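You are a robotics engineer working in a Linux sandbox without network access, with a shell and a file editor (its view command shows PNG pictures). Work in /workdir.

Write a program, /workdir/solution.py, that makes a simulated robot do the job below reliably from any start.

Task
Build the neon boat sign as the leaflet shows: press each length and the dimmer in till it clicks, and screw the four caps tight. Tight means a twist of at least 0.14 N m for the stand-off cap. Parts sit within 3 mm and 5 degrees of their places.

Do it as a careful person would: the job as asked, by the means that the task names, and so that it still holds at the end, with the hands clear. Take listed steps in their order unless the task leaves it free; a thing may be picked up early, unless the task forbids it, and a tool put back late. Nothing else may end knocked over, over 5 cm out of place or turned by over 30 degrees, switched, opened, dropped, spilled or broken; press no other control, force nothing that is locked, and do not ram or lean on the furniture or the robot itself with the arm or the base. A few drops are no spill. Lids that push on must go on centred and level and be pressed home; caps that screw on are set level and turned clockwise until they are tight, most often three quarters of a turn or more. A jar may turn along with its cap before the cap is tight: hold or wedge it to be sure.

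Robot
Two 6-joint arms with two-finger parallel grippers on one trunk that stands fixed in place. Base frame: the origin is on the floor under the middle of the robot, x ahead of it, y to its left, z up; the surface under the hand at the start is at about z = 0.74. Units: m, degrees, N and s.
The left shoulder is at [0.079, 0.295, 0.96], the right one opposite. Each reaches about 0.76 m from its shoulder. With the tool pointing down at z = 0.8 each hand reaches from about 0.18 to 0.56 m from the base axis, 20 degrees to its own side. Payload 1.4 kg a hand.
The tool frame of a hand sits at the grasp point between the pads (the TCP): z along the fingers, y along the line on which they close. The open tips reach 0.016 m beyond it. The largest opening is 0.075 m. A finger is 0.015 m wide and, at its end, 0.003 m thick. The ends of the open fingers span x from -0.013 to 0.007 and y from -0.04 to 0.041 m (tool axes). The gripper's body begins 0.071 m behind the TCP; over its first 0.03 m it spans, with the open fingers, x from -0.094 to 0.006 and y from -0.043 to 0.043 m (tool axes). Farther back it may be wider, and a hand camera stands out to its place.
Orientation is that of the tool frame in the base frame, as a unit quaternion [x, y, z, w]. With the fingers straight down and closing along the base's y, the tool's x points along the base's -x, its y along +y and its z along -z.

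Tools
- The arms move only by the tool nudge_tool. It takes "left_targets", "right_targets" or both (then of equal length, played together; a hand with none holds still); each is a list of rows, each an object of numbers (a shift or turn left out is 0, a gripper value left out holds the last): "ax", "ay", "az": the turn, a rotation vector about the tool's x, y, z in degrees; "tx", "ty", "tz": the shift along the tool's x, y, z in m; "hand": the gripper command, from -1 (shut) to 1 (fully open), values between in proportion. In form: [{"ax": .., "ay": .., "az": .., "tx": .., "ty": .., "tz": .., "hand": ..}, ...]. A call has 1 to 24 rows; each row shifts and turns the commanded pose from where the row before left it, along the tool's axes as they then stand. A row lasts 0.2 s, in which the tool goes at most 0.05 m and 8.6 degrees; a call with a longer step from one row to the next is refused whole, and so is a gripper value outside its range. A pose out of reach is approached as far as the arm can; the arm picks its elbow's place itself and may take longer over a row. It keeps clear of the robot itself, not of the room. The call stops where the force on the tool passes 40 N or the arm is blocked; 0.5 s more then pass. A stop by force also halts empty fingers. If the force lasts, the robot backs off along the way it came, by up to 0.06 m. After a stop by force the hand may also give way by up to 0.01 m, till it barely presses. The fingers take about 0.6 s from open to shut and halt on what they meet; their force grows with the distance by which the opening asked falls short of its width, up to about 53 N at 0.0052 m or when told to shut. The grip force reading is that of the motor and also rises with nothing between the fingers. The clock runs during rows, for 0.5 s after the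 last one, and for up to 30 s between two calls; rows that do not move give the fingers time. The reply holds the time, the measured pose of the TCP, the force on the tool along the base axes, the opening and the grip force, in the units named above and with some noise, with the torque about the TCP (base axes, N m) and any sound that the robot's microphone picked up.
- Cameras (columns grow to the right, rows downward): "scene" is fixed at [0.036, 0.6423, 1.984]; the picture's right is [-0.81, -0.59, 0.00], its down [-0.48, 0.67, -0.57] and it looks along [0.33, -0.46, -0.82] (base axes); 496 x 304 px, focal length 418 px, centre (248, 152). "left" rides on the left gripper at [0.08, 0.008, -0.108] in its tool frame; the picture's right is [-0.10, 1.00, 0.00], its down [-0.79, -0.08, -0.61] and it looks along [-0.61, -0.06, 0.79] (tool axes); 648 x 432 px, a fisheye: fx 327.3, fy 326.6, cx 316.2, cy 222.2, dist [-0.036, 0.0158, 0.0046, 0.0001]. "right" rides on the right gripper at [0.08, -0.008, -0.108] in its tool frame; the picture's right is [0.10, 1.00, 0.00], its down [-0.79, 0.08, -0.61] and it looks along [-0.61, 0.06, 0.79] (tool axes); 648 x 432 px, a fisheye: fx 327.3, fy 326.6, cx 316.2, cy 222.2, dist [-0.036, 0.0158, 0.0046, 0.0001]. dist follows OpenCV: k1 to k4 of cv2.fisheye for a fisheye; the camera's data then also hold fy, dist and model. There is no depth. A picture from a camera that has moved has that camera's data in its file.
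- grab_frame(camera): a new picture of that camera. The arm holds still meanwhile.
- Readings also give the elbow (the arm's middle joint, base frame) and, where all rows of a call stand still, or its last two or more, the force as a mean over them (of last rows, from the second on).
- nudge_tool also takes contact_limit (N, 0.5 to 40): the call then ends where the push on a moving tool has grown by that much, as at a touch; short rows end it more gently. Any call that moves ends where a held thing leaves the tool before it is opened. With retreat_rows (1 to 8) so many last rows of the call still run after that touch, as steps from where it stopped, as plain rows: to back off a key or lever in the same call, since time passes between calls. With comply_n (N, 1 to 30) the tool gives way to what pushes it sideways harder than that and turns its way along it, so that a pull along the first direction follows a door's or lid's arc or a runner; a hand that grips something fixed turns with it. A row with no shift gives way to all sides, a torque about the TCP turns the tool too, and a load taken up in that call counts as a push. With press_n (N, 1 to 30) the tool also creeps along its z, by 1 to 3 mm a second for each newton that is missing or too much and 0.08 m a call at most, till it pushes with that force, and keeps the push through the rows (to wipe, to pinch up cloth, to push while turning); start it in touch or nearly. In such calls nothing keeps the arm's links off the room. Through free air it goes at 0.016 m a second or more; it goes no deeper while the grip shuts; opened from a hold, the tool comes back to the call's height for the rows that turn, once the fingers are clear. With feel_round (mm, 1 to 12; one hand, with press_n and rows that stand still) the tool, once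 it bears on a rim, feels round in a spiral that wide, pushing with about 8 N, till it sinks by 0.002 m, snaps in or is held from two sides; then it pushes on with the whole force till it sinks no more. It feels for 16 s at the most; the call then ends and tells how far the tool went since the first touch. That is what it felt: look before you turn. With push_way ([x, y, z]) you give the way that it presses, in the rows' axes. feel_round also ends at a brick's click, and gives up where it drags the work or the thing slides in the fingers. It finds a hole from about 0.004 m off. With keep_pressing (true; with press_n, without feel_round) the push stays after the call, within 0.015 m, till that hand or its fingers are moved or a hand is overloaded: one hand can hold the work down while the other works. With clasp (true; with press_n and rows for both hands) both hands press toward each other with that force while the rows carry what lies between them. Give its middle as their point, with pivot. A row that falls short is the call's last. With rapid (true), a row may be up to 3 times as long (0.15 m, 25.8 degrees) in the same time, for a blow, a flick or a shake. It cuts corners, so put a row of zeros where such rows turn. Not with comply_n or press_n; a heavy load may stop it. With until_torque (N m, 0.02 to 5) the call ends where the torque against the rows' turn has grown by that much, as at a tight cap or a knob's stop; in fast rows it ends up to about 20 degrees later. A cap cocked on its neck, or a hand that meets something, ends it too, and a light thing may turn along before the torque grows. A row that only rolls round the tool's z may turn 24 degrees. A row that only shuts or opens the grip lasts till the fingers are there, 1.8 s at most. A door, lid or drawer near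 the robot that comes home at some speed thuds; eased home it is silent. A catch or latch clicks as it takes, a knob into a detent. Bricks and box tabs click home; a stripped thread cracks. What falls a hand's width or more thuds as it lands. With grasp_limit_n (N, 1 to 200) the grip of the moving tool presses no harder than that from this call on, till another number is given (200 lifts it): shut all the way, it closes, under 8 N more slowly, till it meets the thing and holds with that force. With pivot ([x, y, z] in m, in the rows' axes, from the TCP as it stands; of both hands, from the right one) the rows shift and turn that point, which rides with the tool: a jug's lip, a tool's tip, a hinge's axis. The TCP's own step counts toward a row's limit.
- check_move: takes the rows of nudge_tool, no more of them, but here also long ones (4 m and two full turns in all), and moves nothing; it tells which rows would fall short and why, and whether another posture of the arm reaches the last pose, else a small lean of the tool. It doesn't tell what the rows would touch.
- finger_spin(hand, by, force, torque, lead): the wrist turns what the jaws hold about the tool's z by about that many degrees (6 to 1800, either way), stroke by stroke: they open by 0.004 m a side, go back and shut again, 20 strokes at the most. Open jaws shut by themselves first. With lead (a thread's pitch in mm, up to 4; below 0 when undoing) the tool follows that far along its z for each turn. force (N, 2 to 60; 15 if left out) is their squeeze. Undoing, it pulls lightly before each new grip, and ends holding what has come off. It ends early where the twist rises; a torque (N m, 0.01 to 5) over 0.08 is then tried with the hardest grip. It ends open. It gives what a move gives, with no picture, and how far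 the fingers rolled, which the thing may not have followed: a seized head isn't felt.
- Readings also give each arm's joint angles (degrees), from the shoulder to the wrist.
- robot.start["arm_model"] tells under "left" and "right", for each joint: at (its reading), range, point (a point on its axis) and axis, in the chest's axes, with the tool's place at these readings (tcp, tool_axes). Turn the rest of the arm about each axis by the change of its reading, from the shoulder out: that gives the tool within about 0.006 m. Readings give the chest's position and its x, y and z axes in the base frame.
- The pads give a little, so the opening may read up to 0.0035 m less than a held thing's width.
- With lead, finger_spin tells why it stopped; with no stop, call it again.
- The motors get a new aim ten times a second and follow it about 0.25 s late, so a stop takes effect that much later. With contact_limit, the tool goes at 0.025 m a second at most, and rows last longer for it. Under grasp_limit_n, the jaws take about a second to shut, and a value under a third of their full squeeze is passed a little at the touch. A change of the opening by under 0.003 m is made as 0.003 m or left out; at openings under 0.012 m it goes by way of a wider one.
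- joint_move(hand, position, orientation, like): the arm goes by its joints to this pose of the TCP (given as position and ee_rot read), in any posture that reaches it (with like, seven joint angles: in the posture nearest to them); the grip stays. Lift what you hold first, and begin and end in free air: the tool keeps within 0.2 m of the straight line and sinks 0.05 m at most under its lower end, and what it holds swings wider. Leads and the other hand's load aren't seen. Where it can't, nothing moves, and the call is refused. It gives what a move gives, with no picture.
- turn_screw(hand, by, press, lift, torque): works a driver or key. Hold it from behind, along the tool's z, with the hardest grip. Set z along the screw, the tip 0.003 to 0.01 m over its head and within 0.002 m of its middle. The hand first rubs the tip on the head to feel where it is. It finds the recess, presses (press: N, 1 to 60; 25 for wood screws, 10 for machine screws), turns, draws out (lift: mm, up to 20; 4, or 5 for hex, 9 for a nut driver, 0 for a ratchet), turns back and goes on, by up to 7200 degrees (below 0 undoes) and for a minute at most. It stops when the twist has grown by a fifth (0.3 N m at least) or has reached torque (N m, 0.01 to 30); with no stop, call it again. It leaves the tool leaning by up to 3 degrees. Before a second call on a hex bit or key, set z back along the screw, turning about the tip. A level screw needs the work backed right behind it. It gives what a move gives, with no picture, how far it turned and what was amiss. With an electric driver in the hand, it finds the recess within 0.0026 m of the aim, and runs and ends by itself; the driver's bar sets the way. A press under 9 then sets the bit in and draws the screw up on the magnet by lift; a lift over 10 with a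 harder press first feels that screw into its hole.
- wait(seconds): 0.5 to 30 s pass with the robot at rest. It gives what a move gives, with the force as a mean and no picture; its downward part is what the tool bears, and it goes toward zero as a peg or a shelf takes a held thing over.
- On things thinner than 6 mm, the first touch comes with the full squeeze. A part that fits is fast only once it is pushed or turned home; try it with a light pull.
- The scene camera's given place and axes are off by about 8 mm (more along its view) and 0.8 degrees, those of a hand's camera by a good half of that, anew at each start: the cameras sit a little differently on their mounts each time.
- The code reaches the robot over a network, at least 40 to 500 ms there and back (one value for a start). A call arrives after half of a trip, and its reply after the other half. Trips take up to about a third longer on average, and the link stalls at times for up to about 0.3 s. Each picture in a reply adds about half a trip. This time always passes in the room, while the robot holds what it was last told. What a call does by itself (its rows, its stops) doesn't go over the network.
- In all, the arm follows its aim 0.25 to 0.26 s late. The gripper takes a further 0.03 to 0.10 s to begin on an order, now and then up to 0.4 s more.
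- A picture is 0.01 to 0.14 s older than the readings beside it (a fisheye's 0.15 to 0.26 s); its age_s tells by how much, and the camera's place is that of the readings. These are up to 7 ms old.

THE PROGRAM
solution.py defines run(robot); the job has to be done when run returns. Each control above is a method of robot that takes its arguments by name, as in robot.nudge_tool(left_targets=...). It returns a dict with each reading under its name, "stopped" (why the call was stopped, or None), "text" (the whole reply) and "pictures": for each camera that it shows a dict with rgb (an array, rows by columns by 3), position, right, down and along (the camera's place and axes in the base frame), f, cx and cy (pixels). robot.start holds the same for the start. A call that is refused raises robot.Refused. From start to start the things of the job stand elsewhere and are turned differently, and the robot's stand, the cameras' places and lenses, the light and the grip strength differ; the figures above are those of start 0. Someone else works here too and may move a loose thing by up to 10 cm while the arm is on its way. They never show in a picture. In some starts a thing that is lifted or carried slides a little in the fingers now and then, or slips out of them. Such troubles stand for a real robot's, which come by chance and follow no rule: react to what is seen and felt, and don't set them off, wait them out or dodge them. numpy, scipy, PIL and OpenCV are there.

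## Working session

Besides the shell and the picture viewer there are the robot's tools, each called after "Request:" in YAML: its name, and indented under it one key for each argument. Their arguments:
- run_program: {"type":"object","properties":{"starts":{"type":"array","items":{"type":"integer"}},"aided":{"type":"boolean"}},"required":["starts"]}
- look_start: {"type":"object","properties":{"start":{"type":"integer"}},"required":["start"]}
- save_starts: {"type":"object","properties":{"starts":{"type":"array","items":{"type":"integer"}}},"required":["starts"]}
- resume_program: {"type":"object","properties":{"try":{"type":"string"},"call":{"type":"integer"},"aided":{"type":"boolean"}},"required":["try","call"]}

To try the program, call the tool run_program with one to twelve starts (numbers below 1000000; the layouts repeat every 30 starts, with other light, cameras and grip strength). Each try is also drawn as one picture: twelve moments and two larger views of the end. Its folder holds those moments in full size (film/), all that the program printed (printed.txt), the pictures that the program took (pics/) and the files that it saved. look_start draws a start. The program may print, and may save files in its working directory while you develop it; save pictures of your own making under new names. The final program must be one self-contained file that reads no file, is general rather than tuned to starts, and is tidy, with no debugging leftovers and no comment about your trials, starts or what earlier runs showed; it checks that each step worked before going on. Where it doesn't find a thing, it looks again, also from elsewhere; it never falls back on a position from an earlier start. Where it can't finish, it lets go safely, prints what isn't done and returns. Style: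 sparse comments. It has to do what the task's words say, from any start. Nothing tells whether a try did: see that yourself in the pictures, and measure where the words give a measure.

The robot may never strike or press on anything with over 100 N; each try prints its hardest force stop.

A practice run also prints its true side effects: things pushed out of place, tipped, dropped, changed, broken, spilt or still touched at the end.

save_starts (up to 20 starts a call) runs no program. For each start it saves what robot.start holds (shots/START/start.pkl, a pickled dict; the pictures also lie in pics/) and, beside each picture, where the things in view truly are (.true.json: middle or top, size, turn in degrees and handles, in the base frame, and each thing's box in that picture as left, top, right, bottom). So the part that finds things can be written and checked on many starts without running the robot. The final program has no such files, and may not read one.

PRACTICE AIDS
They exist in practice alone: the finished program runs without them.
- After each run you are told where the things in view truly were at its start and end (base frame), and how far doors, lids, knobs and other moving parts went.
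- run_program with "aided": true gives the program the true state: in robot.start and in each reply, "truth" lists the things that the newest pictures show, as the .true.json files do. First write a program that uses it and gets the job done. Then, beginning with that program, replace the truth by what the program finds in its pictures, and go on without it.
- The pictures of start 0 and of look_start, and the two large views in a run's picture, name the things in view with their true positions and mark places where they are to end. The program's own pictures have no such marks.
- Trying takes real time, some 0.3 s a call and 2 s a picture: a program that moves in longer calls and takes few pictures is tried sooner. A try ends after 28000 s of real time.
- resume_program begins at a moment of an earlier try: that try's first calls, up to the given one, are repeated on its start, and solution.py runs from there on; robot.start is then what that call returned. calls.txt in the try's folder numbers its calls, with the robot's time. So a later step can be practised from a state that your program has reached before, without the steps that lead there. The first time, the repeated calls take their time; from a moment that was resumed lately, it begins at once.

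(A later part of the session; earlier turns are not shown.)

```bash
cd /workdir; cat src/60_plan.py src/70_hands.py
```

```text
# ---------------------------------------------------------------- planning grasps

PITCHES = (-30, -15, 0, 12, 24, 33, 41, 47, 52)
PAD = np.array([(x, 0, z) for x, z in grid(np.arange(-20, 6.5, 0.5), np.arange(0, 16.1, 0.5)) if x > -4.5 - 0.9 * (16 - z)]) * MM
GAP = 0.0045  # between an open finger and the part
HOVER = 0.04
CAP_OPENING = 0.034
DRAG = np.array([0, 0.026, -0.007])  # rolls a length from its side onto its foot


class Grasps:
    """Tool poses in a part's frame, before and after the fingers have squared it up, with openings and costs."""

    def __init__(self, shape, askew=False):
        rolls, skews = ((0, -10, 10, -20, 20), (0, -16, 16, -30, 30)) if askew else ((0,), (0,))
        if len(shape.line) == 1:
            sites, headings, skews = np.zeros((15, 3)), np.arange(0, 180, 12), (0,)
        else:
            line = resample(shape.line, 0.002)
            picks = np.unique(np.linspace(2, len(line) - 3, min(len(line) - 4, 25)).round().astype(int))
            sites, headings = line[picks], np.degrees(np.arctan2(*tangents(line)[picks, 1::-1].T))
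        tips = (0.0025, 0.0058) if shape.name != 'cap' and shape.radius < 0.04 else (0.0025,)
        site, about, pitch, roll, skew, tip = grid(range(len(sites)), (0, 180), PITCHES, rolls, skews, tips).T
        self.sites, headings, slant = sites[site.astype(int)], headings[site.astype(int)], np.sin(np.radians(abs(roll)))
        self.opening = (shape.width + 0.011 * np.sin(np.radians(abs(skew)))) / np.cos(np.radians(skew)) + 2 * GAP
        tip = np.maximum(tip, 0.0012 + ((self.opening - shape.width) / 2 + 0.0027) * slant)
        middles = {}
        for angle in PITCHES:
            pad = PAD @ (turn(1, -angle) @ DOWN).T
            middles[angle] = pad[pad[:, 2] < pad[:, 2].min() + 0.0065, 0].mean(), pad[:, 2].min()
        ahead, lowest = np.array([middles[angle] for angle in pitch]).T
        rise = (tip + shape.width / 2 * slant - 0.007) / np.cos(np.radians(roll)) - lowest
        centre = pose(turn(2, headings), self.sites + 0.007 * UP)
        hand = pose(turn(2, about)) @ pose(turn(1, -pitch) @ DOWN, np.c_[-ahead, 0 * rise, rise])
        self.tools, self.squared = centre @ pose(turn(2, skew) @ turn(0, roll)) @ hand, centre @ hand
        off_centre = norm(self.sites - shape.line.mean(0))
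        self.cost = (((pitch - 5) / 38) ** 2 + 2 * (pitch > 50) + (tip > 0.0055) + (skew / 14) ** 2 + (roll / 9) ** 2
                     + (off_centre / 0.06) ** 2 + grip_flaws(shape, self.sites))


def grip_flaws(shape, sites):
    """Costs for gripping in a tight bend or at the very end."""
    if len(shape.line) == 1:
        return 0
    line = resample(shape.line, 0.002)
    near = norm(sites[:, None] - line) < 0.008
    along = tangents(line)
    bend = np.array([angle_between(along[n][0], along[n][-1]) for n in near])
    return (bend / 40) ** 2 + 0.25 * (8 - near.sum(1)).clip(0) ** 1.5


grasps_for = functools.cache(Grasps)


@functools.cache
def touches_for(shape):
    """Poses in which the shut fingertips lie on a length's upper side, near its foot, and leave it room to roll."""
    heading, pitch, along = grid(np.arange(0, 360, 15), PITCHES, (-0.3, 0, 0.3)).T
    rot = turn(2, heading) @ turn(1, -pitch) @ DOWN
    points = apply(pose(rot), fingers(0))
    flat, early, late = (points @ turn(0, -angle)[:, 2] for angle in (0, 20, 60))
    rows, corner = np.arange(len(rot)), early.argmin(1)
    clear = (flat.min(1) > flat[rows, corner] - 0.001) & (late.min(1) > late[rows, corner] - 0.001)
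    tools = pose(rot, along[:, None] * shape.line[-1] + (0, 0.0035, 0.012) - points[rows, corner])
    return tools[clear], (((pitch - 5) / 38) ** 2 + 2 * abs(along))[clear]


@functools.cache
def pokes(opening):
    """Poses in which the fingertips stand about the origin; open ones stand on the x axis."""
    heading, pitch = grid((90, 270) if opening else np.arange(0, 360, 15), PITCHES).T
    rot = turn(2, heading) @ turn(1, -pitch) @ DOWN
    lowest = [p[p[:, 2] < p[:, 2].min() + 0.0005].mean(0) for p in apply(pose(rot), fingers(opening))]
    return pose(rot, -np.array(lowest)), (pitch / 30) ** 2


def ways_to_press(place):
    """Openings, and frames on a part's top, for pressing it from above: with a finger at each clip, or with both at one point."""
    shape = place.shape
    a, b = place.clips if len(place.clips) == 2 else 0.72 * shape.line[[0, -1], :2]
    middle = shape.line[norm(shape.line[:, :2] - (a + b) / 2).argmin(), :2]
    ways = [(min(norm(b - a) - 0.003, WIDE_OPEN), (a + b) / 2), *[(0, middle)] * int(norm(middle - (a + b) / 2) < 0.005), (0, a), (0, b)]
    return [(opening, flat_pose(*at, shape.height, np.degrees(np.arctan2(*(b - a)[::-1])))) for opening, at in ways]


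def weakness(arm, tools, wanted):
    """A cost for poses in which the arm cannot press hard."""
    cost, slants = np.zeros(wanted.shape), grid(*[(-0.25, 0, 0.25)] * 2, (-1,))
    most = arm.pushes(arm.sagged_joints(tools[wanted]), tools[wanted][:, :3, 3], slants)[1].max(-1)
    cost[wanted] = ((30 - most).clip(0) / 7) ** 2
    return cost


def strain(arm, tools, lift=HOVER):
    """A cost for joints near their limits, at the poses or above them; infinite out of reach."""
    cost = 0
    for q in (arm.sagged_joints(tools), arm.sagged_joints(shifted(tools, lift * UP))):
        margin = np.nan_to_num(np.minimum(q - arm.low, arm.high - q), nan=-1)
        near = np.sum((1 - margin / (12, 12, 22, 12, 12, 12)).clip(0) ** 2, -1)
        cost = np.maximum(cost, np.where(margin.min(-1) > 3, 4 * near + (q[..., 5] / 130) ** 2, np.inf))
    return cost


def clearances(relief, arm, tools, openings, wanted):
    """The hand's clearance at the wanted poses, each with its opening."""
    room = np.full(wanted.shape, -1.0)
    openings = np.broadcast_to(openings, wanted.shape)
    for opening in np.unique(openings[wanted]):
        chosen = wanted & (openings == opening)
        room[chosen] = relief.clearance(arm, tools[chosen], opening)
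    return room


def rate(relief, arm, tools, openings):
    cost = strain(arm, tools)
    return np.where(clearances(relief, arm, tools, openings, np.isfinite(cost)) > 0.0005, cost, np.inf)


def rate_seats(bench, relief, arm, place, holds):
    """For tool poses in the part's frame: the cost of seating it, the part's pose there, and how far short of home it stays."""
    shape = place.shape
    yaw, lean = grid(shape.turns, (0, -5, 5, -10, 10, -16, 16, -23, 23) if shape.on_side else (0,)).T
    slope = np.sin(np.radians(lean))
    seats = bench.board @ place.seat @ pose(turn(2, yaw)) @ pose(turn(0, lean), np.c_[0 * slope, 3 * slope, 6 * abs(slope)] * MM)
    tools = seats @ holds[:, None]
    cost = strain(arm, tools) + 0.8 * (lean != 0) + (lean / 9) ** 2
    room = np.minimum(*(clearances(relief, arm, tools, shape.width + gap, np.isfinite(cost)) for gap in (0, 0.006)))
    short = (0.0008 - room).clip(0)
    cost = np.where(short < 0.0075, cost + (short > 0) + (short / 0.004) ** 2 + weakness(arm, tools, short < 0.0075), np.inf)
    best = cost.argmin(1)
    rows = np.arange(len(holds))
    return cost[rows, best], seats[best], short[rows, best]


def longest_stroke(relief, arm, seat, hold):
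    """A cap's poses along the longest clockwise turn that the hand can give it from this grip."""
    caps = seat @ pose(turn(2, -np.arange(0, 720, 7.5)))
    free = rate(relief, arm, caps @ hold, CAP_OPENING) < 3
    run = max(np.split(np.arange(len(free)), np.flatnonzero(~free)), key=len)[1:]
    return caps[run[max(len(run) - 19, 0) // 2:][:19]]


def lever(place, sites):
    """How far a grip lies from the line between the clips."""
    return norm(sites[:, None, :2] - np.linspace(place.clips[0], place.clips[-1], 7)[2:-2]).min(1)


def diverse(cost, grasps, count):
    """Indices of cheap grasps that differ from one another."""
    chosen, cost = [], cost.copy()
    while len(chosen) < count and np.isfinite(cost.min()):
        chosen.append(cost.argmin())
        alike = np.einsum('ij,nij->n', grasps.tools[chosen[-1], :3, :3], grasps.tools[:, :3, :3]) > 2.9
        cost[alike] += 1.5
        cost[chosen[-1]] = np.inf
    return chosen


def set_down(shape, hold):
    """The tool's pose, from a spot on the table, at which the held part or a finger meets the table."""
    points = np.r_[shape.points, apply(hold, fingers(shape.width + 0.003))]
    return shifted(hold, -points[:, 2].min() * UP)


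class Move:
    """What an arm is to do with a loose part: 'seat' it, 'roll' it onto its foot, or 'carry' it to a spot on the table."""

    def __init__(self, kind, cost, arm, thing, hold, squared=None, opening=0, spot=None):
        self.kind, self.cost, self.arm, self.thing = kind, cost, arm, thing
        self.hold, self.squared, self.opening, self.spot = hold, squared, opening, spot


def cheapest(moves):
    return min((move for move in moves if move and np.isfinite(move.cost)), key=lambda move: move.cost, default=None)


class Planner:
    """Plans the next move that brings a loose part to its place."""

    def __init__(self, bench, arms, thing, place, failed=()):
        self.bench, self.arms, self.thing, self.place, self.failed = bench, arms, thing, place, failed
        self.relief, self.emptied = Relief(bench), Relief(bench, thing)
        self.final = grasps_for(place.shape)
        self.seat_costs = {arm: self.final.cost + self.seating(arm) for arm in arms}

    def seating(self, arm):
        if self.place.shape.name == 'cap':
            seat, holds = self.bench.board @ self.place.seat, self.final.tools[:len(PITCHES)]
            steps = np.array([len(longest_stroke(self.relief, arm, seat, hold)) for hold in holds])
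            return np.resize(np.where(steps > 4, 20 / np.maximum(steps, 1), np.inf), len(self.final.cost))
        cost = rate_seats(self.bench, self.relief, arm, self.place, self.final.tools)[0]
        return cost + (lever(self.place, self.final.sites) / 0.025) ** 2

    def repeats(self, arm, holds):
        """A cost for holds like those that have failed."""
        gaps = [untwist(inv(move.hold) @ holds) / np.repeat((0.02, 0.4), 3) for move in self.failed if move.arm is arm]
        return sum(1.5 * np.exp(-norm(gap) ** 2) for gap in gaps)

    def best(self):
        if self.thing.shape is not self.place.shape:
            return self.roll(self.thing.pose) or self.carry(False)
        direct = None if is_raised(self.thing.pose) else cheapest(map(self.direct, self.arms))
        if direct and direct.cost < min(cost.min() for cost in self.seat_costs.values()) + 3.5:
            return direct
        return cheapest([direct, self.carry(True)]) or self.carry(False)

    def direct(self, arm):
        cost = rate(self.relief, arm, self.thing.pose @ self.final.tools, self.final.opening)
        cost += self.seat_costs[arm] + self.repeats(arm, self.final.tools)
        best = cost.argmin()
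        return Move('seat', cost[best], arm, self.thing, self.final.tools[best], self.final.squared[best], self.final.opening[best])

    def roll(self, lies):
        shape = self.thing.shape
        swept = apply(lies, shape.line[:, None] + np.outer(np.arange(0, 0.026, 0.004), (0, 1, 0)))
        if self.emptied.room_below(self.emptied.fine, swept.reshape(-1, 3)) < -0.002 or not self.bench.is_on_table(swept):
            return None
        holds, cost = touches_for(shape)
        tools = lies @ np.array([shifted(holds, t * DRAG) for t in (0, 0.5, 1, 1.2)])
        costs = {arm: cost + rate(self.emptied, arm, tools, 0).max(0) + self.repeats(arm, holds) for arm in self.arms}
        return cheapest(Move('roll', c.min(), arm, self.thing, holds[c.argmin()]) for arm, c in costs.items())

    def carry(self, last):
        """A move on the table: the last one before seating, or else one toward a handier spot."""
        shape, (spots, crowded) = self.thing.shape, self.bench.free_spots(self.thing.shape, self.thing)
        finals = [(arm, i) for arm in self.arms for i in diverse(self.seat_costs[arm], self.final, 4)]
        if not finals or not len(spots):
            return None
        if last:
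            after = np.array([self.seat_costs[arm][i] + strain(arm, spots @ self.final.tools[i]) for arm, i in finals])
        else:
            root = arm_root(min(finals, key=lambda f: self.seat_costs[f[0]][f[1]])[0].hand)
            after = (abs(norm(spots[:, :2, 3] - root[:2]) - 0.36)[None] / 0.05) ** 1.5
        worth = after.min(0) + crowded + 2 * norm(spots[:, :2, 3] - self.thing.pose[:2, 3])
        order = np.argsort(worth)[:np.isfinite(worth).sum()]
        spots, worth, follow = spots[order], worth[order], after.argmin(0)[order]
        grasps, options = grasps_for(shape, True), []
        for arm in self.arms:
            picks = rate(self.relief, arm, self.thing.pose @ grasps.tools, grasps.opening)
            picks += grasps.cost + self.repeats(arm, grasps.tools)
            for index in diverse(picks, grasps, 4):
                hold = set_down(shape, grasps.squared[index])
                cost = picks[index] + worth + strain(arm, spots @ hold)
                options += [(cost[s], arm, index, hold, s) for s in np.argsort(cost)[:150] if np.isfinite(cost[s])]
        for cost, arm, index, hold, s in sorted(options, key=lambda o: o[0]):
            checks = [(arm, hold)] + [(a, self.final.tools[i]) for a, i in finals[follow[s]:follow[s] + last]]
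            if (all(self.emptied.clearance(a, shifted(spots[s] @ h, MM * UP), shape.width + 0.01) > 0 for a, h in checks)
                    and (shape is shape.upright or self.roll(spots[s]))):
                return Move('carry', cost + 2.5, arm, self.thing, grasps.tools[index], grasps.squared[index],
                            grasps.opening[index], spots[s])
        return None
# ---------------------------------------------------------------- getting about and looking

HOME = np.array([0.0, 5, 5, 75, 0, 0])
GAZE = unit(np.array([0, -0.2, 1]))  # toward the free part of a hand's picture
VIEW_ANGLES = grid(np.arange(-90, 91, 15), np.arange(-30, 46, 7.5), np.arange(-24, 25, 12))


class Cell:
    """Both arms at the bench."""

    def __init__(self, robot):
        self.robot, self.arms = robot, {hand: Arm(robot, hand) for hand in SIDE}
        self.calibration = Calibration(self.arms)
        self.bench = Bench(self.calibration)
        self.busy, self.held, self.grasp, self.first_grasp = self.arms['left'], None, None, None
        self.board_in_doubt, self.misses, self.random = False, [], np.random.default_rng(0)

    def load(self, tools):
        return apply(tools @ inv(self.grasp), self.held.shape.points[::7])

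    def route(self, arm, goal):
        """A joint path that keeps the hand and its load off the things on the table."""
        def room(q):
            tools = arm.tool_at(q)
            below = relief.clearance(arm, tools, arm.width)
            return np.minimum(below, relief.room_below(relief.fine, self.load(tools))) if self.held else below

        relief = Relief(self.bench)
        ends = np.array([arm.q, goal])
        first, last = np.minimum(room(ends) - 0.004, 0.03)
        for drawn in sorted(grid(*[(0, 0.2, 0.5, 1)] * 2), key=sum):
            path = np.r_[ends[:1], ends + drawn[:, None] * (HOME - ends) * (0, 1, 1, 1, 1, 0), ends[1:]]
            legs = [room(np.linspace(a, b, int(abs(b - a).max() / 2) + 2)).min() for a, b in zip(path, path[1:])]
            if legs[0] > first and legs[1] > min(max(first, last) + 0.03 * drawn.any(), 0.03) and legs[2] > last:
                break
        return [b for a, b in zip(path, path[1:]) if abs(b - a).max() > 0.01] or [goal]

    def park(self, arm):
        parked = HOME + (60 * SIDE[arm.hand], 0, 0, 0, 0, 0)
        if abs(arm.q - parked).max() > 5:
            arm.glide(self.route(arm, parked))

    def travel(self, arm, tools, opening=None):
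        """Goes to the first of the poses and on through the others, with the other arm out of the way."""
        goals = arm.joints(np.array(tools))
        if np.isnan(goals).any():
            raise Trouble('a pose is out of reach')
        self.busy = arm
        for other in self.arms.values():
            if other is not arm:
                self.park(other)
        arm.glide([*self.route(arm, goals[0]), *goals[1:]], opening)

    def view(self, arm, point, distance, wish=(0, -10, 0), room=0.04, rate_eyes=None):
        """Takes a picture of a point, with the tool's heading, pitch and roll near those wished for."""
        point = np.array(point, float)
        away = point - arm_root(arm.hand)
        heading, pitch, roll = VIEW_ANGLES.T
        rot = turn(2, np.degrees(np.arctan2(away[1], away[0])) + heading) @ turn(1, -pitch) @ turn(0, roll) @ DOWN @ arm.mount[:3, :3]
        eyes = point - distance * rot @ GAZE
        tools = pose(rot, eyes) @ inv(arm.mount)
        cost = strain(arm, tools, 0) + norm((VIEW_ANGLES - wish) / (45, 20, 20)) ** 2 + (rate_eyes(eyes) if rate_eyes else 0)
        cost[clearances(Relief(self.bench), arm, tools, WIDE_OPEN, np.isfinite(cost)) < room] = np.inf
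        if not np.isfinite(cost.min()):
            return None
        self.travel(arm, [tools[cost.argmin()]], None if self.held else WIDE_OPEN)
        return arm.look()

    def nearest_arm(self, point):
        return self.arms['left' if point[1] > 0 else 'right']

    def survey(self):
        """Looks over the table, and calibrates each camera on its fingers and each arm on the board."""
        pictures = []
        for arm in self.arms.values():
            side = SIDE[arm.hand]
            spots = ((0.36, 0.55), (0.6, 0.55), (0.6, 0.27), (0.33, 0.25), (0.3, 0), (0.47, 0))
            own = [p for p in (self.view(arm, (x, side * y, TABLE_Z), 0.37) for x, y in spots) if p]
            self.find_mount(arm, own)
            self.calibrate(arm, own)
            pictures += own
        for picture in pictures:
            picture.place(self.arms[picture.hand].tool_at(picture.q))
            self.bench.note(picture)

    def find_mount(self, arm, pictures):
        """Finds the camera on the hand; if the fingers do not stand out, it looks at them over more of the table."""
        for x, y in grid((0.55, 0.45, 0.65), (0.45, 0.3, 0.6)):
            mount = fit_mount(arm.hand, pictures) if pictures else None
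            if mount is not None:
                arm.mount = mount
                for picture in pictures:
                    picture.set_mount(mount)
                return
            pictures += filter(None, [self.view(arm, (x, SIDE[arm.hand] * y, TABLE_Z), 0.2)])
        raise Trouble('the %s camera does not show the fingers' % arm.hand)

    def add_board_view(self, picture):
        """Finds the board near where it is expected, or else anywhere."""
        picture.place(self.arms[picture.hand].tool_at(picture.q))
        fit = self.calibration.views and find_board_near(picture, self.bench.places, [self.bench.board])
        fit = fit or search_board(picture, self.bench.places)
        if fit:
            self.calibration.add(picture, fit)
        return bool(fit)

    def board_views(self, arm):
        for heading, x, y in grid((0, 40), (0.45, 0.38, 0.52), (-0.05, -0.18, 0.08)):
            picture = self.view(arm, (x, y, TABLE_Z), 0.34, (SIDE[arm.hand] * heading, -10, 0))
            if picture:
                yield picture
        raise Trouble('the board is nowhere to be seen')

    def find_board_again(self, arm):
        for picture in self.board_views(arm):
            fit = search_board(picture, self.bench.places)
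            closer = fit and self.view(arm, fit.pose[:3, 3], 0.25)
            fit = closer and find_board_near(closer, self.bench.places, [fit.pose])
            if fit:
                self.calibration.move_board(fit.pose)
                self.board_in_doubt = False
                self.bench.note(picture)
                return

    def calibrate(self, arm, pictures):
        side = SIDE[arm.hand]
        if not sum(self.add_board_view(p) for p in pictures[:-4:-1]):
            any(map(self.add_board_view, self.board_views(arm)))
        wishes = (((0, 0), (-50, 0, 0)), ((0.05, 0.05), (0, 25, 20)), ((0.03, -0.07), (0, 20, -20)),
                  ((-0.06, -0.04), (50, -10, 0)), ((-0.05, 0.07), (0, -15, 0)), ((0.02, 0.08), (70, 5, 0)))
        for (x, y), wish in wishes:
            picture = self.view(arm, self.bench.board[:3, 3] + (x, side * y, 0), 0.22, wish)
            if picture:
                self.add_board_view(picture)
```

```bash
cd /workdir; cat src/80_work.py src/85_caps.py
```

```text
# ---------------------------------------------------------------- picking and placing

GRIP_FORCE = 45
IN_GRIP = (0.0012, 0.0008, 0.0012, 1.5, 1.5, 2.5)
SLID = (0.006, 0.004, 0.006, 10, 10, 5)


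def way_out(tool):
    """Upward along the plane of the pads."""
    closing = tool[:3, 1]
    return unit(UP - closing * closing[2])


def fingertips(arm):
    return apply(arm.tool, (0, 0, 0.014))


class Handler(Cell):
    """Moves loose parts about."""

    def widest_opening(self, arm, tool, least):
        relief = Relief(self.bench)
        room = relief.clearance(arm, tool, least)
        for extra in (0.012, 0.008, 0.004):
            if all(relief.clearance(arm, tool, least + e) >= min(room, 0.001) for e in np.arange(0.002, extra + 0.003, 0.002)):
                return least + extra
        return least

    def confirm(self, thing, picture, fit):
        """Brings a part's pose up to date; if the fit does not show it, the part has to be found anew."""
        log('  spot',picture.number,thing.shape.name,fit.count,'%.2f'%fit.share,'sd %.1f'%(1000*np.sqrt(np.trace(fit.covariance[:2,:2]))),untwist(inv(thing.pose)@fit.pose)*S6) #dbg
        raised = is_raised(thing.pose)
        if fit.share < (0.55 if raised else 0.7) or np.sqrt(np.trace(fit.covariance[:2, :2])) > (0.01 if raised else 0.0065):
            self.misses.append(thing.pose[:3, 3])
            self.bench.things.remove(thing)
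            self.bench.note(picture)
            raise Trouble('the %s does not lie where it was seen' % thing.shape.name)
        thing.pose, thing.distance = settled(fit.pose), norm(fit.pose[:3, 3] - picture.camera[:3, 3])

    def find_foot(self, thing):
        """Looks at a length on its side from beside it, to tell its sharp-edged foot from its rounded top."""
        def rate_eyes(eyes):
            x, y, z = apply(inv(thing.pose), eyes).T
            return ((np.degrees(np.arctan2(abs(y), z)) - 43) / 6) ** 2 + (x / 0.12) ** 2

        middle = thing.pose[:3, 3]
        picture = self.view(self.nearest_arm(middle), middle, 0.13 + thing.shape.radius, room=0.02, rate_eyes=rate_eyes)
        if picture:
            facing = apply(inv(thing.pose), picture.camera[:3, 3])[1] > 0
            _, (_, toward), (_, away) = fit_resting(picture, thing.shape, thing.pose @ pose(turn(2, 0 if facing else 180)), WIDE)
            log('  FOOT',picture.number,'eye',apply(inv(thing.pose),picture.camera[:3,3])*1000,[round(f.misfit*f.visible,1) for f in (_,toward,away) if hasattr(f,'misfit')],true_of(self.robot,thing.shape.name)) #dbg
            fit = toward if shows_crease(picture, thing.shape, toward.pose) else away
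            fit.share = max(toward.share, away.share)
            self.confirm(thing, picture, fit)
        thing.foot_known = True

    def approach(self, move):
        """Brings the hand to just over a part, by two pictures; gives the part's pose as this arm sees it."""
        arm, thing, planned = move.arm, move.thing, move.thing.pose
        tool = planned @ move.hold
        overlooks = np.r_[tool @ pose(None, np.outer((0.09, 0.07, 0.05), -UP)), [shifted(tool, HOVER * UP)]]
        self.travel(arm, [overlooks[np.isfinite(strain(arm, overlooks, 0)).argmax()]], WIDE_OPEN)
        first = arm.look()
        ways = fit_resting(first, thing.shape, planned, WIDE)
        log('  ways',[round(f.misfit*f.visible,1) for _,f in ways]) #dbg
        shape, fit = likeliest(ways)
        self.confirm(thing, first, fit)
        if shape is not thing.shape:
            thing.shape, thing.foot_known = shape, False
            raise Trouble('the %s rests on another side than it seemed to' % shape.name)
        lies = pose(planned[:3, :3], fit.pose[:3, 3]) if shape.name == 'cap' else ways[shape is not shape.upright][1].pose
        thing.pose = settled(lies)
        if norm(apply(planned, shape.line) - apply(thing.pose, shape.line)).max() > 0.012:
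            raise Trouble('the %s has moved' % shape.name)
        tool = lies @ move.hold
        opening = move.opening and self.widest_opening(arm, thing.pose @ move.hold, move.opening)
        way = way_out(tool)
        arm.glide(arm.joints(np.array([shifted(tool, 0.04 * way), arm.near(tool, 0.02 * way)])), opening)
        if is_raised(lies):
            fit = fit_shape([first, arm.look()], shape, lies, (0.006, 0.006, 0.006, 5, 5, 3), (12, 8, 5, 3))
        else:
            fit = fit_shape([arm.look()], shape, lies, (0.003, 0.003, 0.0015, 0.3, 0.3, 2), (8, 5, 3))
        log('  close',fit.count,'%.2f'%fit.share,untwist(inv(lies)@fit.pose)*S6,'open',opening,'z %.1f'%(1000*(fit.pose[2,3]-TABLE_Z))) #dbg
        if fit.share < (0.45 if is_raised(lies) else 0.55):
            raise Trouble('the %s has moved' % shape.name)
        return fit.pose

    def roll_over(self, move):
        """Draws the shut fingertips across a length on its side, which tips it onto its foot."""
        arm, thing = move.arm, move.thing
        lies = self.approach(move)
        touch = lies @ move.hold
        arm.settle(arm.raised(touch, 0.006), arm.aiming_weights([fingertips(arm)]), 2)
        arm.sink_to(touch, 0.005)
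        log('  touch miss',apply(inv(lies),arm.tool[:3,3])*1000-move.hold[:3,3]*1000,'F',arm.force) #dbg
        ending = shifted(touch, lies[:3, :3] @ DRAG)
        arm.glide(arm.joints(blend(shifted(touch, -0.004 * UP), ending, 6)))
        log('  drag miss',apply(inv(lies),arm.tool[:3,3])*1000-move.hold[:3,3]*1000,'F',arm.force) #dbg
        self.bench.remove(thing)
        self.bench.things.append(Thing(thing.shape.upright, thing.pose @ pose(None, (0, 0.012, 0))))
        arm.glide(arm.joints(np.array([shifted(ending, lies[:3, 1] * 0.004 + 0.02 * UP), shifted(ending, HOVER * UP)])))

    def take(self, move):
        arm, thing = move.arm, move.thing
        tool = self.approach(move) @ move.hold
        arm.ease(tool)
        arm.settle(tool, tries=3)
        log('  grip miss',arm.miss(tool)*S6) #dbg
        if norm(arm.miss(tool)[:3]) > (0.009 if is_raised(thing.pose) else 0.006):
            raise Trouble('the fingers do not get round the %s' % thing.shape.name)
        along_pads = untwist(inv(tool) @ arm.tool) * (1, 0, 1, 0, 1, 0)
        self.grasp = self.first_grasp = move.squared @ twist(along_pads)
        arm.grip(0, grasp_limit_n=GRIP_FORCE)
        if not self.fills_grip(arm, thing.shape):
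            raise Trouble('the fingers have missed the %s' % thing.shape.name)
        self.bench.remove(thing)
        self.held = thing
        arm.glide(arm.joints(np.array([shifted(arm.tool, HOVER * UP)])))
        self.check_hold(arm, arm.look())

    def fills_grip(self, arm, shape):
        return max(shape.width - 0.011, 0.003) < arm.width < shape.width + 0.004

    def check_hold(self, arm, picture):
        """Finds how the part sits in the fingers; gives its pose and its shape as squashed by them."""
        def attempt(scale, spreads, reaches):
            shape = held.squashed(self.grasp, scale)
            return fit_shape([picture], shape, arm.tool @ inv(self.first_grasp), spreads, reaches,
                             apply(self.grasp, (0, 0, 0.012)), arm.tool @ inv(self.grasp)), shape

        def doubt(attempted):
            return 4 * attempted[0].misfit * attempted[0].visible + attempted[0].surprise

        held = self.held.shape
        if not self.fills_grip(arm, held):
            raise Trouble('the %s has slipped out' % held.name)
        squash = (arm.width + 0.0008) / held.width
        scales = (1,) if held.name == 'cap' else (1, 0.96, 0.92) if squash > 0.85 else squash + np.array([0, -0.04, 0.04])
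        SHOTS[-1].update(held=held.name,grasp=self.grasp,first=self.first_grasp,side=held is not held.upright) #dbg
        best = min((attempt(s, IN_GRIP, r) for s in scales for r in ((4, 3, 3), (10, 6, 4, 3, 3))), key=doubt)
        slid = min((attempt(s, SLID, (18, 14, 10, 6, 4, 3, 3)) for s in scales), key=doubt)
        log('  hold',picture.number,'w %.1f'%(arm.width*1000),best[0].count,'%.2f %.2f'%(best[0].share,slid[0].share),'doubt %.0f %.0f'%(doubt(best),doubt(slid)),untwist(self.first_grasp@inv(arm.tool)@best[0].pose)*S6) #dbg
        if doubt(slid) < doubt(best) - 40 and (slid[0].share > best[0].share + 0.08 or best[0].surprise > 40):
            log('  SLID',untwist(self.first_grasp@inv(arm.tool)@slid[0].pose)*S6) #dbg
            best, self.first_grasp = slid, inv(slid[0].pose) @ arm.tool
        self.grasp = inv(best[0].pose) @ arm.tool
        return best[0].pose, best[1]

    def back_out(self, arm):
        tool, way = arm.tool, way_out(arm.tool)
        arm.ease(shifted(tool, 0.008 * way))
        arm.glide(arm.joints(np.array([shifted(tool, 0.016 * way), shifted(tool, 0.016 * way + 0.026 * UP)])))

    def let_go(self, arm, opening):
        self.held = None
        arm.grip(opening)
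        self.back_out(arm)

    def put(self, arm, spot):
        thing = self.held
        tool = spot @ set_down(thing.shape, self.grasp)
        self.travel(arm, [shifted(tool, HOVER * UP), arm.near(tool, 0.016 * UP)])
        self.check_hold(arm, arm.look())
        tool = spot @ set_down(thing.shape, self.grasp)
        arm.ease(shifted(tool, -0.006 * UP))
        log('  put miss',arm.miss(tool)*S6,'F',arm.force) #dbg
        if arm.miss(tool)[2] < -0.008:
            raise Trouble('something is in the way of the %s' % thing.shape.name)
        lies = arm.tool @ inv(self.grasp)
        thing.pose, thing.distance = flat_pose(*lies[:2, 3], TABLE_Z, yaw_of(lies)), 0.6
        self.bench.things.append(thing)
        self.let_go(arm, thing.shape.width + 0.012)

    def set_aside(self, arm):
        """Puts what the hand holds on a free spot of the table."""
        shape = self.held.shape
        spots, crowded = self.bench.free_spots(shape)
        tools = spots @ set_down(shape, self.grasp)
        cost = crowded + strain(arm, tools) + 3 * norm(tools[:, :3, 3] - arm.tool[:3, 3]) + self.random.random(len(tools)) / 2
        best = np.argsort(cost)[:min(np.isfinite(cost).sum(), 300)]
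        best = best[Relief(self.bench).clearance(arm, shifted(tools[best], 0.004 * UP), shape.width + 0.012) > 0]
        if not len(best):
            raise Trouble('there is no room for the %s' % shape.name)
        self.put(arm, spots[best[0]])


# ---------------------------------------------------------------- fitting parts to the board

PRESSES = (13, 19, 26, 34)
ENTRY = 0.007  # how far over its seat a part meets the clips' lead-ins
ON_TOP, IN_CLIPS = 0.008, 0.004  # and how far over it the part rests on the clips, and between them
NUDGES = (0, -0.0017, 0.0017, -0.0032, 0.0032)


def key_points(place):
    """Where a part has to go in: at its ends and its clips."""
    return np.r_[place.shape.line[[0, -1]], np.c_[place.clips, np.zeros(len(place.clips))]]


class Fitter(Handler):
    def sight(self, arm, board):
        """Finds the held part and the board in one picture; gives the board's pose as this arm sees it."""
        picture = arm.look()
        held = [self.check_hold(arm, picture)] if self.held else []
        SHOTS[-1].update(board=board,states=[p.state for p in self.bench.places]) #dbg
        fit = fit_board(picture, self.bench.places, board, (0.004, 0.004, 0.003, 1, 1, 1), (8, 5, 3, 3), held)
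        log('  board',picture.number,fit.count,'%.2f'%fit.share,untwist(inv(board)@fit.pose)*S6,'sd',np.sqrt(np.diag(fit.covariance))[:3]*1000) #dbg
        if fit.share < 0.5:
            self.board_in_doubt = True
            raise Trouble('the board is not where it was')
        return fit.pose

    def come_over(self, arm, tool, height, opening=None):
        """Goes to this far over a pose on the board, and notes if the board has shifted."""
        board = self.bench.board
        self.travel(arm, [shifted(board @ tool, HOVER * UP), arm.raised(shifted(board @ tool, ENTRY * UP), height - ENTRY)], opening)
        seen = self.sight(arm, board)
        if norm((seen @ tool - board @ tool)[:2, 3]) > 0.003:
            log('  BOARD SHIFTED') #dbg
            self.calibration.move_board(seen)
        return seen

    def hover(self, arm, seat):
        """The pose from which the shoulder lowers the held part into the lead-ins, just clear of the clips."""
        entry = shifted(seat @ self.grasp, ENTRY * UP)
        lowest = apply(arm.raised(entry, 0.01) @ inv(self.grasp), self.held.shape.points)[:, 2].min()
        return arm.raised(entry, 0.01 + seat[2, 3] - SEAT_HEIGHT + CLIP_HEIGHT + 0.005 - lowest)

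    def line_up(self, arm, place, board, seat):
        weights = arm.aiming_weights(apply(arm.tool @ inv(self.grasp), key_points(place)))
        arm.settle(self.hover(arm, board @ seat), weights, 2.5, 2)
        board = self.sight(arm, board)
        arm.settle(self.hover(arm, board @ seat), weights, 1.5, 5)
        log('  hover miss',arm.miss(self.hover(arm, board@seat))*S6,'worst %.1f'%abs(weights@arm.miss(self.hover(arm, board@seat))).max()) #dbg
        return board

    def gauge(self, arm, place, board, seat):
        """Looks how far the held part's ends and clip points are from their places; gives the board's pose too."""
        points = key_points(place)
        if arm.clicked:
            return board, 0 * points
        board = self.sight(arm, board)
        off = apply(inv(board) @ arm.tool @ inv(self.grasp), points) - apply(seat, points)
        log('  off',off.T.ravel()*1000,'F',arm.force,true_of(self.robot,place.shape.name)) #dbg
        return board, off

    def press(self, arm):
        """Presses harder and harder till the click, then eases off."""
        rest = arm.aim
        try:
            for force in PRESSES:
                if not arm.push(fingertips(arm), force) or arm.clicked:
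                    break
        except Trouble:
            pass
        arm.jump(rest)

    def seat(self, arm, places):
        """Lowers the held part between the clips of the first place that it fits, and presses it in."""
        place, shape = places[0], self.held.shape
        cost, seat, short = (a[0] for a in rate_seats(self.bench, Relief(self.bench), arm, place, self.grasp[None]))
        if not np.isfinite(cost):
            raise Trouble('the %s cannot be seated from this grip' % shape.name)
        seat = inv(self.bench.board) @ seat
        board, arm.sound = self.come_over(arm, seat @ self.grasp, 0.023), ''
        nudges = [0, *NUDGES]
        for attempt, nudge in enumerate(nudges):
            ray = (fingertips(arm) - apply(arm.tool, arm.mount[:3, 3])) @ board[:3, :3]
            aimed = shifted(seat, nudge * unit(ray * (1, 1, 0)))
            board = self.line_up(arm, place, board, aimed)
            if shape.name == 'wave' and arm.width < 0.009 and len(places) > 1:  # it fills the grip only over its own place
                log('  WRONG TWIN') #dbg
                self.held.misfits.append(place)
                return self.seat(arm, places[1:])
            arm.sink_to(board @ seat @ self.grasp, -0.003)
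            board, off = self.gauge(arm, place, board, seat)
            if not arm.clicked and off[:, 2].mean() < max(0.007, short + 0.0025):
                self.press(arm)
                log('  PRESSED',shape.name,arm.clicked,'short %.1f'%(short*1000)) #dbg
                board, off = self.gauge(arm, place, board, seat)
            if off[:, 2].max() < 0.006:
                place.state, place.part = 'seated' if arm.clicked else 'loose', self.held
                self.let_go(arm, self.widest_opening(arm, self.bench.board @ inv(board) @ arm.tool, shape.width + 0.006))
                self.sight(arm, board) #dbg
                log('  end',true_of(self.robot,place.shape.name),self.robot.time) #dbg
                return
            if attempt == 0:  # heights and distances along the line of sight err together
                nudges[1] = np.clip((off[:, 2].mean() - ON_TOP) * norm(ray[:2]) / ray[2], -0.003, 0.003)
            arm.sink_to(self.hover(arm, board @ aimed), 0)
        raise Trouble('the %s does not go into its place' % shape.name)

    def press_from_above(self, place):
        """Presses a part that lies loose between its clips with the fingertips; if it will not click, it is to be taken out."""
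        for opening, frame in ways_to_press(place):
            holds, cost = pokes(opening)
            tools, relief = self.bench.board @ place.seat @ frame @ holds, Relief(self.bench)
            costs = {arm: cost + rate(relief, arm, shifted(tools, MM * UP), opening) for arm in self.arms.values()}
            move = cheapest(Move('press', c.min(), arm, None, place.seat @ frame @ holds[c.argmin()])
                            for arm, c in ((a, c + weakness(a, tools, np.isfinite(c))) for a, c in costs.items()))
            if not move:
                continue
            arm, touch = move.arm, shifted(move.hold, IN_CLIPS * UP)
            log('TOP',place.shape.name,arm.hand,opening,frame[:2,3]*1000,'cost %.1f'%move.cost,'tilt %.0f'%angle_between(touch[:3,2],-UP),'t',self.robot.time,'call',self.robot.count) #dbg
            board, arm.sound = self.come_over(arm, touch, 0.016, opening), ''
            arm.settle(arm.raised(board @ touch, 0.007), arm.aiming_weights([fingertips(arm)]), 2)
            arm.sink_to(board @ touch, 0.005)
            log('  touch',(apply(inv(board),arm.tool[:3,3])-move.hold[:3,3])*1000,'F',arm.force) #dbg
            self.sight(arm, board);log('  truth',true_of(self.robot,place.shape.name)) #dbg
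            if not arm.clicked:
                self.press(arm)
            if arm.clicked:
                place.state = 'seated'
            log('  PRESSED',place.shape.name,arm.clicked) #dbg
            arm.glide(arm.joints(np.array([arm.raised(arm.tool, 0.015), shifted(arm.tool, HOVER * UP)])))
            self.sight(arm, board);log('  end',true_of(self.robot,place.shape.name),self.robot.time) #dbg
            if arm.clicked:
                return
        place.state, lies = 'empty', shifted(self.bench.board @ place.seat, IN_CLIPS * UP)
        self.bench.things.append(Thing(place.shape, lies, misfits=[*place.part.misfits, place]))
        raise Trouble('the %s does not click' % place.shape.name)
# ---------------------------------------------------------------- screwing the caps on

class CapFitter(Fitter):
    def stroke_for(self, arm, place, hold):
        board = self.bench.board
        return inv(board) @ longest_stroke(Relief(self.bench), arm, board @ place.seat, hold)
```

```bash
cd /workdir; cat src/90_job.py; cat dev/x9.py dev/harness.py dev/brief.sh dev/build.py
```

```text
# ---------------------------------------------------------------- the job

TRIES = 7  # setbacks allowed for each part
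MISHAPS = (Trouble, ValueError)


class Lost(Trouble):
    """No more of a kind of part can be found or reached."""


class Job(CapFitter):
    def __init__(self, robot):
        super().__init__(robot)
        self.last_seen, self.move, self.failed = self.bench.board[:3, 3], None, []

    def choices(self, places):
        """Pairs of a loose part and a place for it: parts on the board first, then the most promising, then the closest."""
        def rank(pair):
            thing, place = pair
            misses = sum(norm(at - thing.pose[:3, 3]) < 0.02 for at in self.misses)
            return (misses - is_raised(thing.pose) * 1.6 + thing.misfits.count(place) - len(thing.misfits) / 2
                    + norm(thing.pose[:3, 3] - (self.bench.board @ place.seat)[:3, 3]) / 4)

        pairs = [(thing, place) for thing in self.bench.things for place in places if thing.shape.upright is place.shape]
        return [pair for pair in sorted(pairs, key=rank) if rank(pair) < 2.9]

    def plan(self, places):
        for thing, place in self.choices(places):
            self.last_seen = thing.pose[:3, 3]
            if thing.shape is not place.shape and not thing.foot_known:
                self.find_foot(thing)
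            move = Planner(self.bench, list(self.arms.values()), thing, place, self.failed).best()
            if move:
                return move, place
        return None

    def search(self, places):
        """Looks for a part that can be taken: from all sides where one was last seen, then all over the table."""
        last = self.last_seen[:2]
        spots = sorted(grid((0.28, 0.46, 0.64), np.arange(-0.63, 0.64, 0.18)), key=lambda spot: norm(spot - last))
        looks = [(last, h) for h in (0, 60, -60)] + [(spot, h) for h in (0, 50) for spot in spots]
        for spot, heading in looks:
            picture = self.view(self.nearest_arm(spot), (*spot, TABLE_Z + 0.01), 0.25, (heading, -10, 0))
            if picture:
                self.bench.note(picture, places[0].shape)
                log('  search',picture.number,spot,[(t.shape.name,t.pose[:3,3]) for t in self.bench.things if t.shape.upright is places[0].shape],true_of(self.robot,places[0].shape.name)) #dbg
                planned = self.plan(places)
                if planned:
                    return planned
        raise Lost('no %s can be found within reach' % places[0].shape.name)

    def advance(self, places):
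        """One move toward filling one of these like places."""
        for place in places:
            if place.state == 'loose':
                return self.finish_cap(place) if place.shape.name == 'cap' else self.press_from_above(place)
        move, place = self.plan(places) or self.search(places)
        self.move = move
        log('MOVE',place.shape.name,move.arm.hand,'cost %.1f'%move.cost,move.kind,None if move.spot is None else move.spot[:2,3],'from',move.thing.pose[:3,3],'to',place.seat[:2,3],'hold',move.hold[:3,3]*1000,'tilt %.0f'%angle_between(move.hold[:3,2],-UP),'t',self.robot.time,'call',self.robot.count) #dbg
        if move.kind == 'roll':
            return self.roll_over(move)
        self.take(move)
        if move.kind == 'carry':
            self.put(move.arm, move.spot)
        elif place.shape.name == 'cap':
            self.screw_on(move.arm, place)
        else:
            self.seat(move.arm, [place] + [p for p in places if p is not place and p not in move.thing.misfits])

    def clear_hand(self, arm):
        if self.held and not self.fills_grip(arm, self.held.shape):
            self.last_seen, self.held = (arm.tool @ inv(self.grasp))[:3, 3], None
        if Relief(self.bench).clearance(arm, arm.tool, arm.width) < 0.02:
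            self.back_out(arm) if self.held else self.let_go(arm, arm.width + 0.008)
        if self.board_in_doubt:
            self.find_board_again(arm)
        if self.held:
            self.set_aside(arm)

    def recover(self):
        """Gets the hand empty and clear after a setback."""
        for _ in range(3):
            with contextlib.suppress(*MISHAPS):
                return self.clear_hand(self.busy)
        with contextlib.suppress(*MISHAPS):
            self.let_go(self.busy, self.busy.width + 0.012)

    def fill(self, places):
        """Works at a step of the leaflet till its places are filled, or it has failed too often."""
        self.failed, self.misses, setbacks = [], [], 0
        while setbacks < TRIES * len(places) and (unfilled := [place for place in places if place.state != 'seated']):
            self.move = None
            try:
                self.advance(unfilled)
                setbacks += 0.25
            except Lost as lost:
                log('LOST',lost) #dbg
                return
            except MISHAPS as trouble:
                log('TROUBLE',trouble,'' if isinstance(trouble,Trouble) else traceback.format_exc()) #dbg
                setbacks += 1
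                self.failed += [self.move] if self.move else []
                self.recover()

    def inspect(self):
        """Looks over the board; a place that is seen to be bare has to be filled again."""
        places, counts = self.bench.places, 0
        for arm, x in itertools.product(self.arms.values(), (-0.05, 0.05)):
            picture = self.view(arm, self.bench.board[:3, 3] + (x, 0.06 * SIDE[arm.hand], 0), 0.27)
            fit = picture and fit_board(picture, places, self.bench.board, (0.004,) * 3 + (1,) * 3, (8, 5, 3, 3))
            if fit and fit.share > 0.5:
                counts = counts + np.array([coverage(picture, p.shape, fit.pose @ p.seat) for p in places])
        log('INSPECT',np.transpose(counts)) #dbg
        for place, (shown, coloured) in zip(places, counts + np.zeros((len(places), 2))):
            if place.state == 'seated' and shown > 15 and coloured < 0.15 * shown:
                place.state = 'empty'

    def build(self):
        self.survey()
        for _ in range(2):
            for _, step in itertools.groupby(self.bench.places, lambda place: place.shape):
                self.fill(list(step))
            self.inspect()
            if all(place.state == 'seated' for place in self.bench.places):
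                return


def run(robot):
    job = Job(robot)
    try:
        job.build()
    except MISHAPS as trouble:
        print('Stopped:', trouble)
        job.recover()
    for arm in job.arms.values():
        with contextlib.suppress(*MISHAPS):
            job.park(arm)
    undone = [place.shape.name for place in job.bench.places if place.state != 'seated']
    print('Not done: ' + ', '.join(undone) if undone else 'The sign is built.')
MODES={.3394:'g',.2646:'d',.295:'c',.3433:'e',.3271:'f'}
class Enough(Exception): pass
_adv=Job.advance
def advance(job,places):
    job.troubles=open('log.txt').read().count('TROUBLE')
    if job.robot.time>job.limit or job.troubles>6: raise Enough
    checkpoint(job,'c%d'%job.robot.count)
    _adv(job,places)
Job.advance=advance
def groups(job):
    out={}
    for p in job.bench.places: out.setdefault(p.shape,[]).append(p)
    return list(out.values())
def cap_truth(job,place):
    t=job.robot.truth;t=t['things'] if isinstance(t,dict) else t or []
    at=(job.bench.board@place.seat)[:3,3]
    return [(x['centre'],x['yaw'],x.get('tilt'),{k:v for k,v in x.items() if k not in('centre','yaw','tilt','size','name','box','top')}) for x in t if ('cap' in x['name'] and norm(np.array(x['centre'])-at)<.04) or 'board' in x['name']]
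def screw_on(job,arm,place):
    hold=job.grasp;caps=job.stroke_for(arm,place,job.first_grasp);log('  stroke',len(caps)*7.5-7.5,'tilt %.0f'%angle_between(hold[:3,2],-UP))
    board=job.come_over(arm,caps[0]@job.grasp,.023);arm.sound=''
    for k in range(2):
        board=job.line_up(arm,place,board,caps[0])
        arm.sink_to(board@caps[0]@job.grasp,.001)
        board,off=job.gauge(arm,place,board,caps[0])
        if norm(off[0,:2])<.002 or k: break
        arm.sink_to(job.hover(arm,board@caps[0]),0)
    hold=job.grasp
    def state(tag):
        m=inv(board@caps[0])@arm.tool@inv(hold);lag=Rotation.from_matrix(arm.tool_at(arm.aim)[:3,:3]@arm.tool[:3,:3].T).as_rotvec()*57.3
        log('  ',tag,len(SHOTS)-1,'at',m[:3,3]*1000,'yaw %.1f'%yaw_of(m),'lead',arm.aim-arm.q,'lagz %.2f'%lag[2],'F',arm.force,'M',arm.reply[arm.hand+'_moment'],'w %.1f'%(arm.width*1000),cap_truth(job,place),'t',job.robot.time)
    def z(): return (inv(board@caps[0])@arm.tool@inv(hold))[2,3]
    checkpoint(job,'cap%d'%job.robot.count,board,caps,place,hold)
    state('set');plan=job.protocol.pop(0);stops=0
    for n,(force,torque,seg) in enumerate(plan):
        arm.grip(0,grasp_limit_n=force);state('grip %d'%force)
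        for i in range(0,len(caps)-1,seg):
            tools=shifted(board@caps[i+1:i+seg+1]@hold,(z()-.004)*UP)
            try: arm.glide(arm.joints(tools),**({'until_torque':torque} if torque else {}))
            except Trouble as t:
                arm.look();state('STOP');stops+=1;break
            arm.look();state('turn %d'%n)
        job.held=None;place.state='loose'
        if arm.adrift: arm.jump(arm.q+arm.lead(arm.q,0))
        height=z();arm.grip(.036);arm.look();state('open')
        if n==len(plan)-1 or job.robot.time>job.limit+40 or stops>2: break
        k=min(int(round(-((yaw_of(inv(board@caps[0])@arm.tool@inv(hold))+10)%-360-10)/7.5)),len(caps)-1) if False else int(np.argmax([np.trace((inv(board@c@hold)@arm.tool)[:3,:3]) for c in caps]))
        tools=shifted(board@caps[k::-1]@hold,.001*UP)
        arm.glide(arm.joints(tools));board=job.sight(arm,board);arm.settle(shifted(board@caps[0]@hold,.001*UP),tries=2);state('back')
    place.state='seated';job.let_go(arm,.036);arm.look();state('end')
Job.screw_on=screw_on
Job.finish_cap=lambda job,place:setattr(place,'state','seated')
@guarded
def run(robot):
    key=round(robot.start['left_position'][0],4);log('key',key)
    robot=Spy(robot);job=Job(robot);job.survey();checkpoint(job,'survey');job.limit=400
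    log([(t.shape.name,t.pose[:2,3].round(3).tolist()) for t in job.bench.things])
    G=groups(job);mode=MODES.get(key,'a')
    studs=sorted(G[-1],key=lambda p:norm((job.bench.board@p.seat)[:2,3]-(.06,-.3)))
    try:
        if mode=='c':
            job.protocol=[[(12,0,6)]*6+[(20,0,6),(30,0,6),(45,0,6),(200,0,6)],[(20,.14,24)]*9]
            job.fill(studs[:1]);job.fill(studs[1:2])
        elif mode=='e':
            job.protocol=[[(20,.14,24)]*10]*3
            job.fill(studs[2:3]);job.fill(studs[:1])
        else:
            for i in {'a':range(13),'g':(11,12,10,4,8),'d':(4,12,8,11,9),'f':(11,3,2,12,10)}[mode]: job.fill(G[i])
        job.inspect()
    except Enough: pass
import pickle,os,time,traceback,re
np.set_printoptions(precision=2,suppress=True,linewidth=200)
LOG=open('log.txt','w');SHOTS=[];CALLS=[]
S6=np.array([1000,1000,1000,57.3,57.3,57.3])
def log(*a): print(*a,file=LOG,flush=True)
class Spy:
    def __init__(s,robot,count=0): s._r=robot;s.start=robot.start;s.Refused=robot.Refused;s.count=count;s.truth=robot.start.get('truth');s.time=robot.start.get('time_s',0)
    def __getattr__(s,name):
        f=getattr(s._r,name)
        def call(**k):
            try: r=f(**k)
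            except s.Refused as e: log('  REFUSED',name,str(e)[:300]);raise
            s.count+=1;s.time=r.get('time_s',s.time)
            if r.get('pictures'): s.truth=r.get('truth')
            CALLS.append((s.count,name,k,{a:b for a,b in r.items() if a not in('pictures','truth')}))
            extra=[l for l in r['text'].splitlines() if not re.match(r'(time_s|left_|right_|chest|right joints|left joints|stops so far)',l)]
            if extra and name!='grab_frame': log('  #%d %s: %s'%(s.count,name,' | '.join(extra)[:400]))
            return r
        return call
_look=Arm.look
def look(arm):
    p=_look(arm);p.number=len(SHOTS)
    SHOTS.append(dict(call=arm.robot.count,hand=arm.hand,q=p.q,tool=p.tool,mount=p.mount,gain=arm.gain,width=arm.width,truth=arm.robot.truth,force=arm.force));return p
Arm.look=look
class _P(pickle.Pickler):
    def persistent_id(s,o):
        if isinstance(o,Spy): return 'robot'
        if isinstance(o,type) and globals().get(o.__name__) is o and o.__module__==Arm.__module__: return 'class '+o.__name__
def checkpoint(w,tag,*more):
    with open('ck_%s.pkl'%tag,'wb') as f: _P(f).dump((w.robot.count,w,more))
    log('checkpoint',tag,'call',w.robot.count,'t',w.robot.time)
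def restore(robot,path):
    spy=Spy(robot) if robot else None
    class U(pickle.Unpickler):
        def persistent_load(s,i): return spy if i=='robot' else globals()[i[6:]]
    count,w,more=U(open(path,'rb')).load()
    if spy: spy.count=count
    return (w,*more)
def true_of(robot,name):
    t=robot.truth;t=t['things'] if isinstance(t,dict) else t or []
    return [(x['centre'],x['yaw'],x.get('tilt')) for x in t if name in x['name']]
def guarded(f):
    def run(robot):
        pickle.dump({k:v for k,v in robot.start.items() if k!='pictures'},open('start.pkl','wb'))
        try: f(robot)
        except Exception: s=traceback.format_exc();log(s);print(s[-600:])
        finally: pickle.dump((SHOTS,CALLS),open('calls.pkl','wb'))
    return run
for f in "$@"; do echo -n "$f: "; grep -E "MOVE|TROUBLE|PRESSED|  off |Error|TWIN|SLID|push" $f/log.txt | sed 's/long gleam/lgleam/;s/short gleam/sgleam/;s/deck line/deck/' | awk '/MOVE/{printf "; %s %s%s%s",$2,substr($3,1,1),$5,($6=="seat"?"":($6=="roll"?"R":"M"));next}/  off /{printf ".";next}/ push /{f=$2;next}/TWIN/{printf "T";next}/SLID/{printf "~";next}/PRESSED/{printf ($3=="True"?" OK%s":" NOSNAP%s"),f;next}{printf " [%s]",$0}'; echo; done
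import sys,glob
s='\n\n'.join(open(f).read().rstrip()+'\n' for f in sorted(glob.glob('/workdir/src/*.py')))
if not sys.argv[1:]: s=''.join(l for l in s.splitlines(True) if not l.rstrip().endswith('#dbg'))
for f in sys.argv[1:]: s+='\n\n'+open(f).read()
open('/workdir/solution.py','w').write(s);compile(s,'s','exec');print(len(s.splitlines()),'lines')
```

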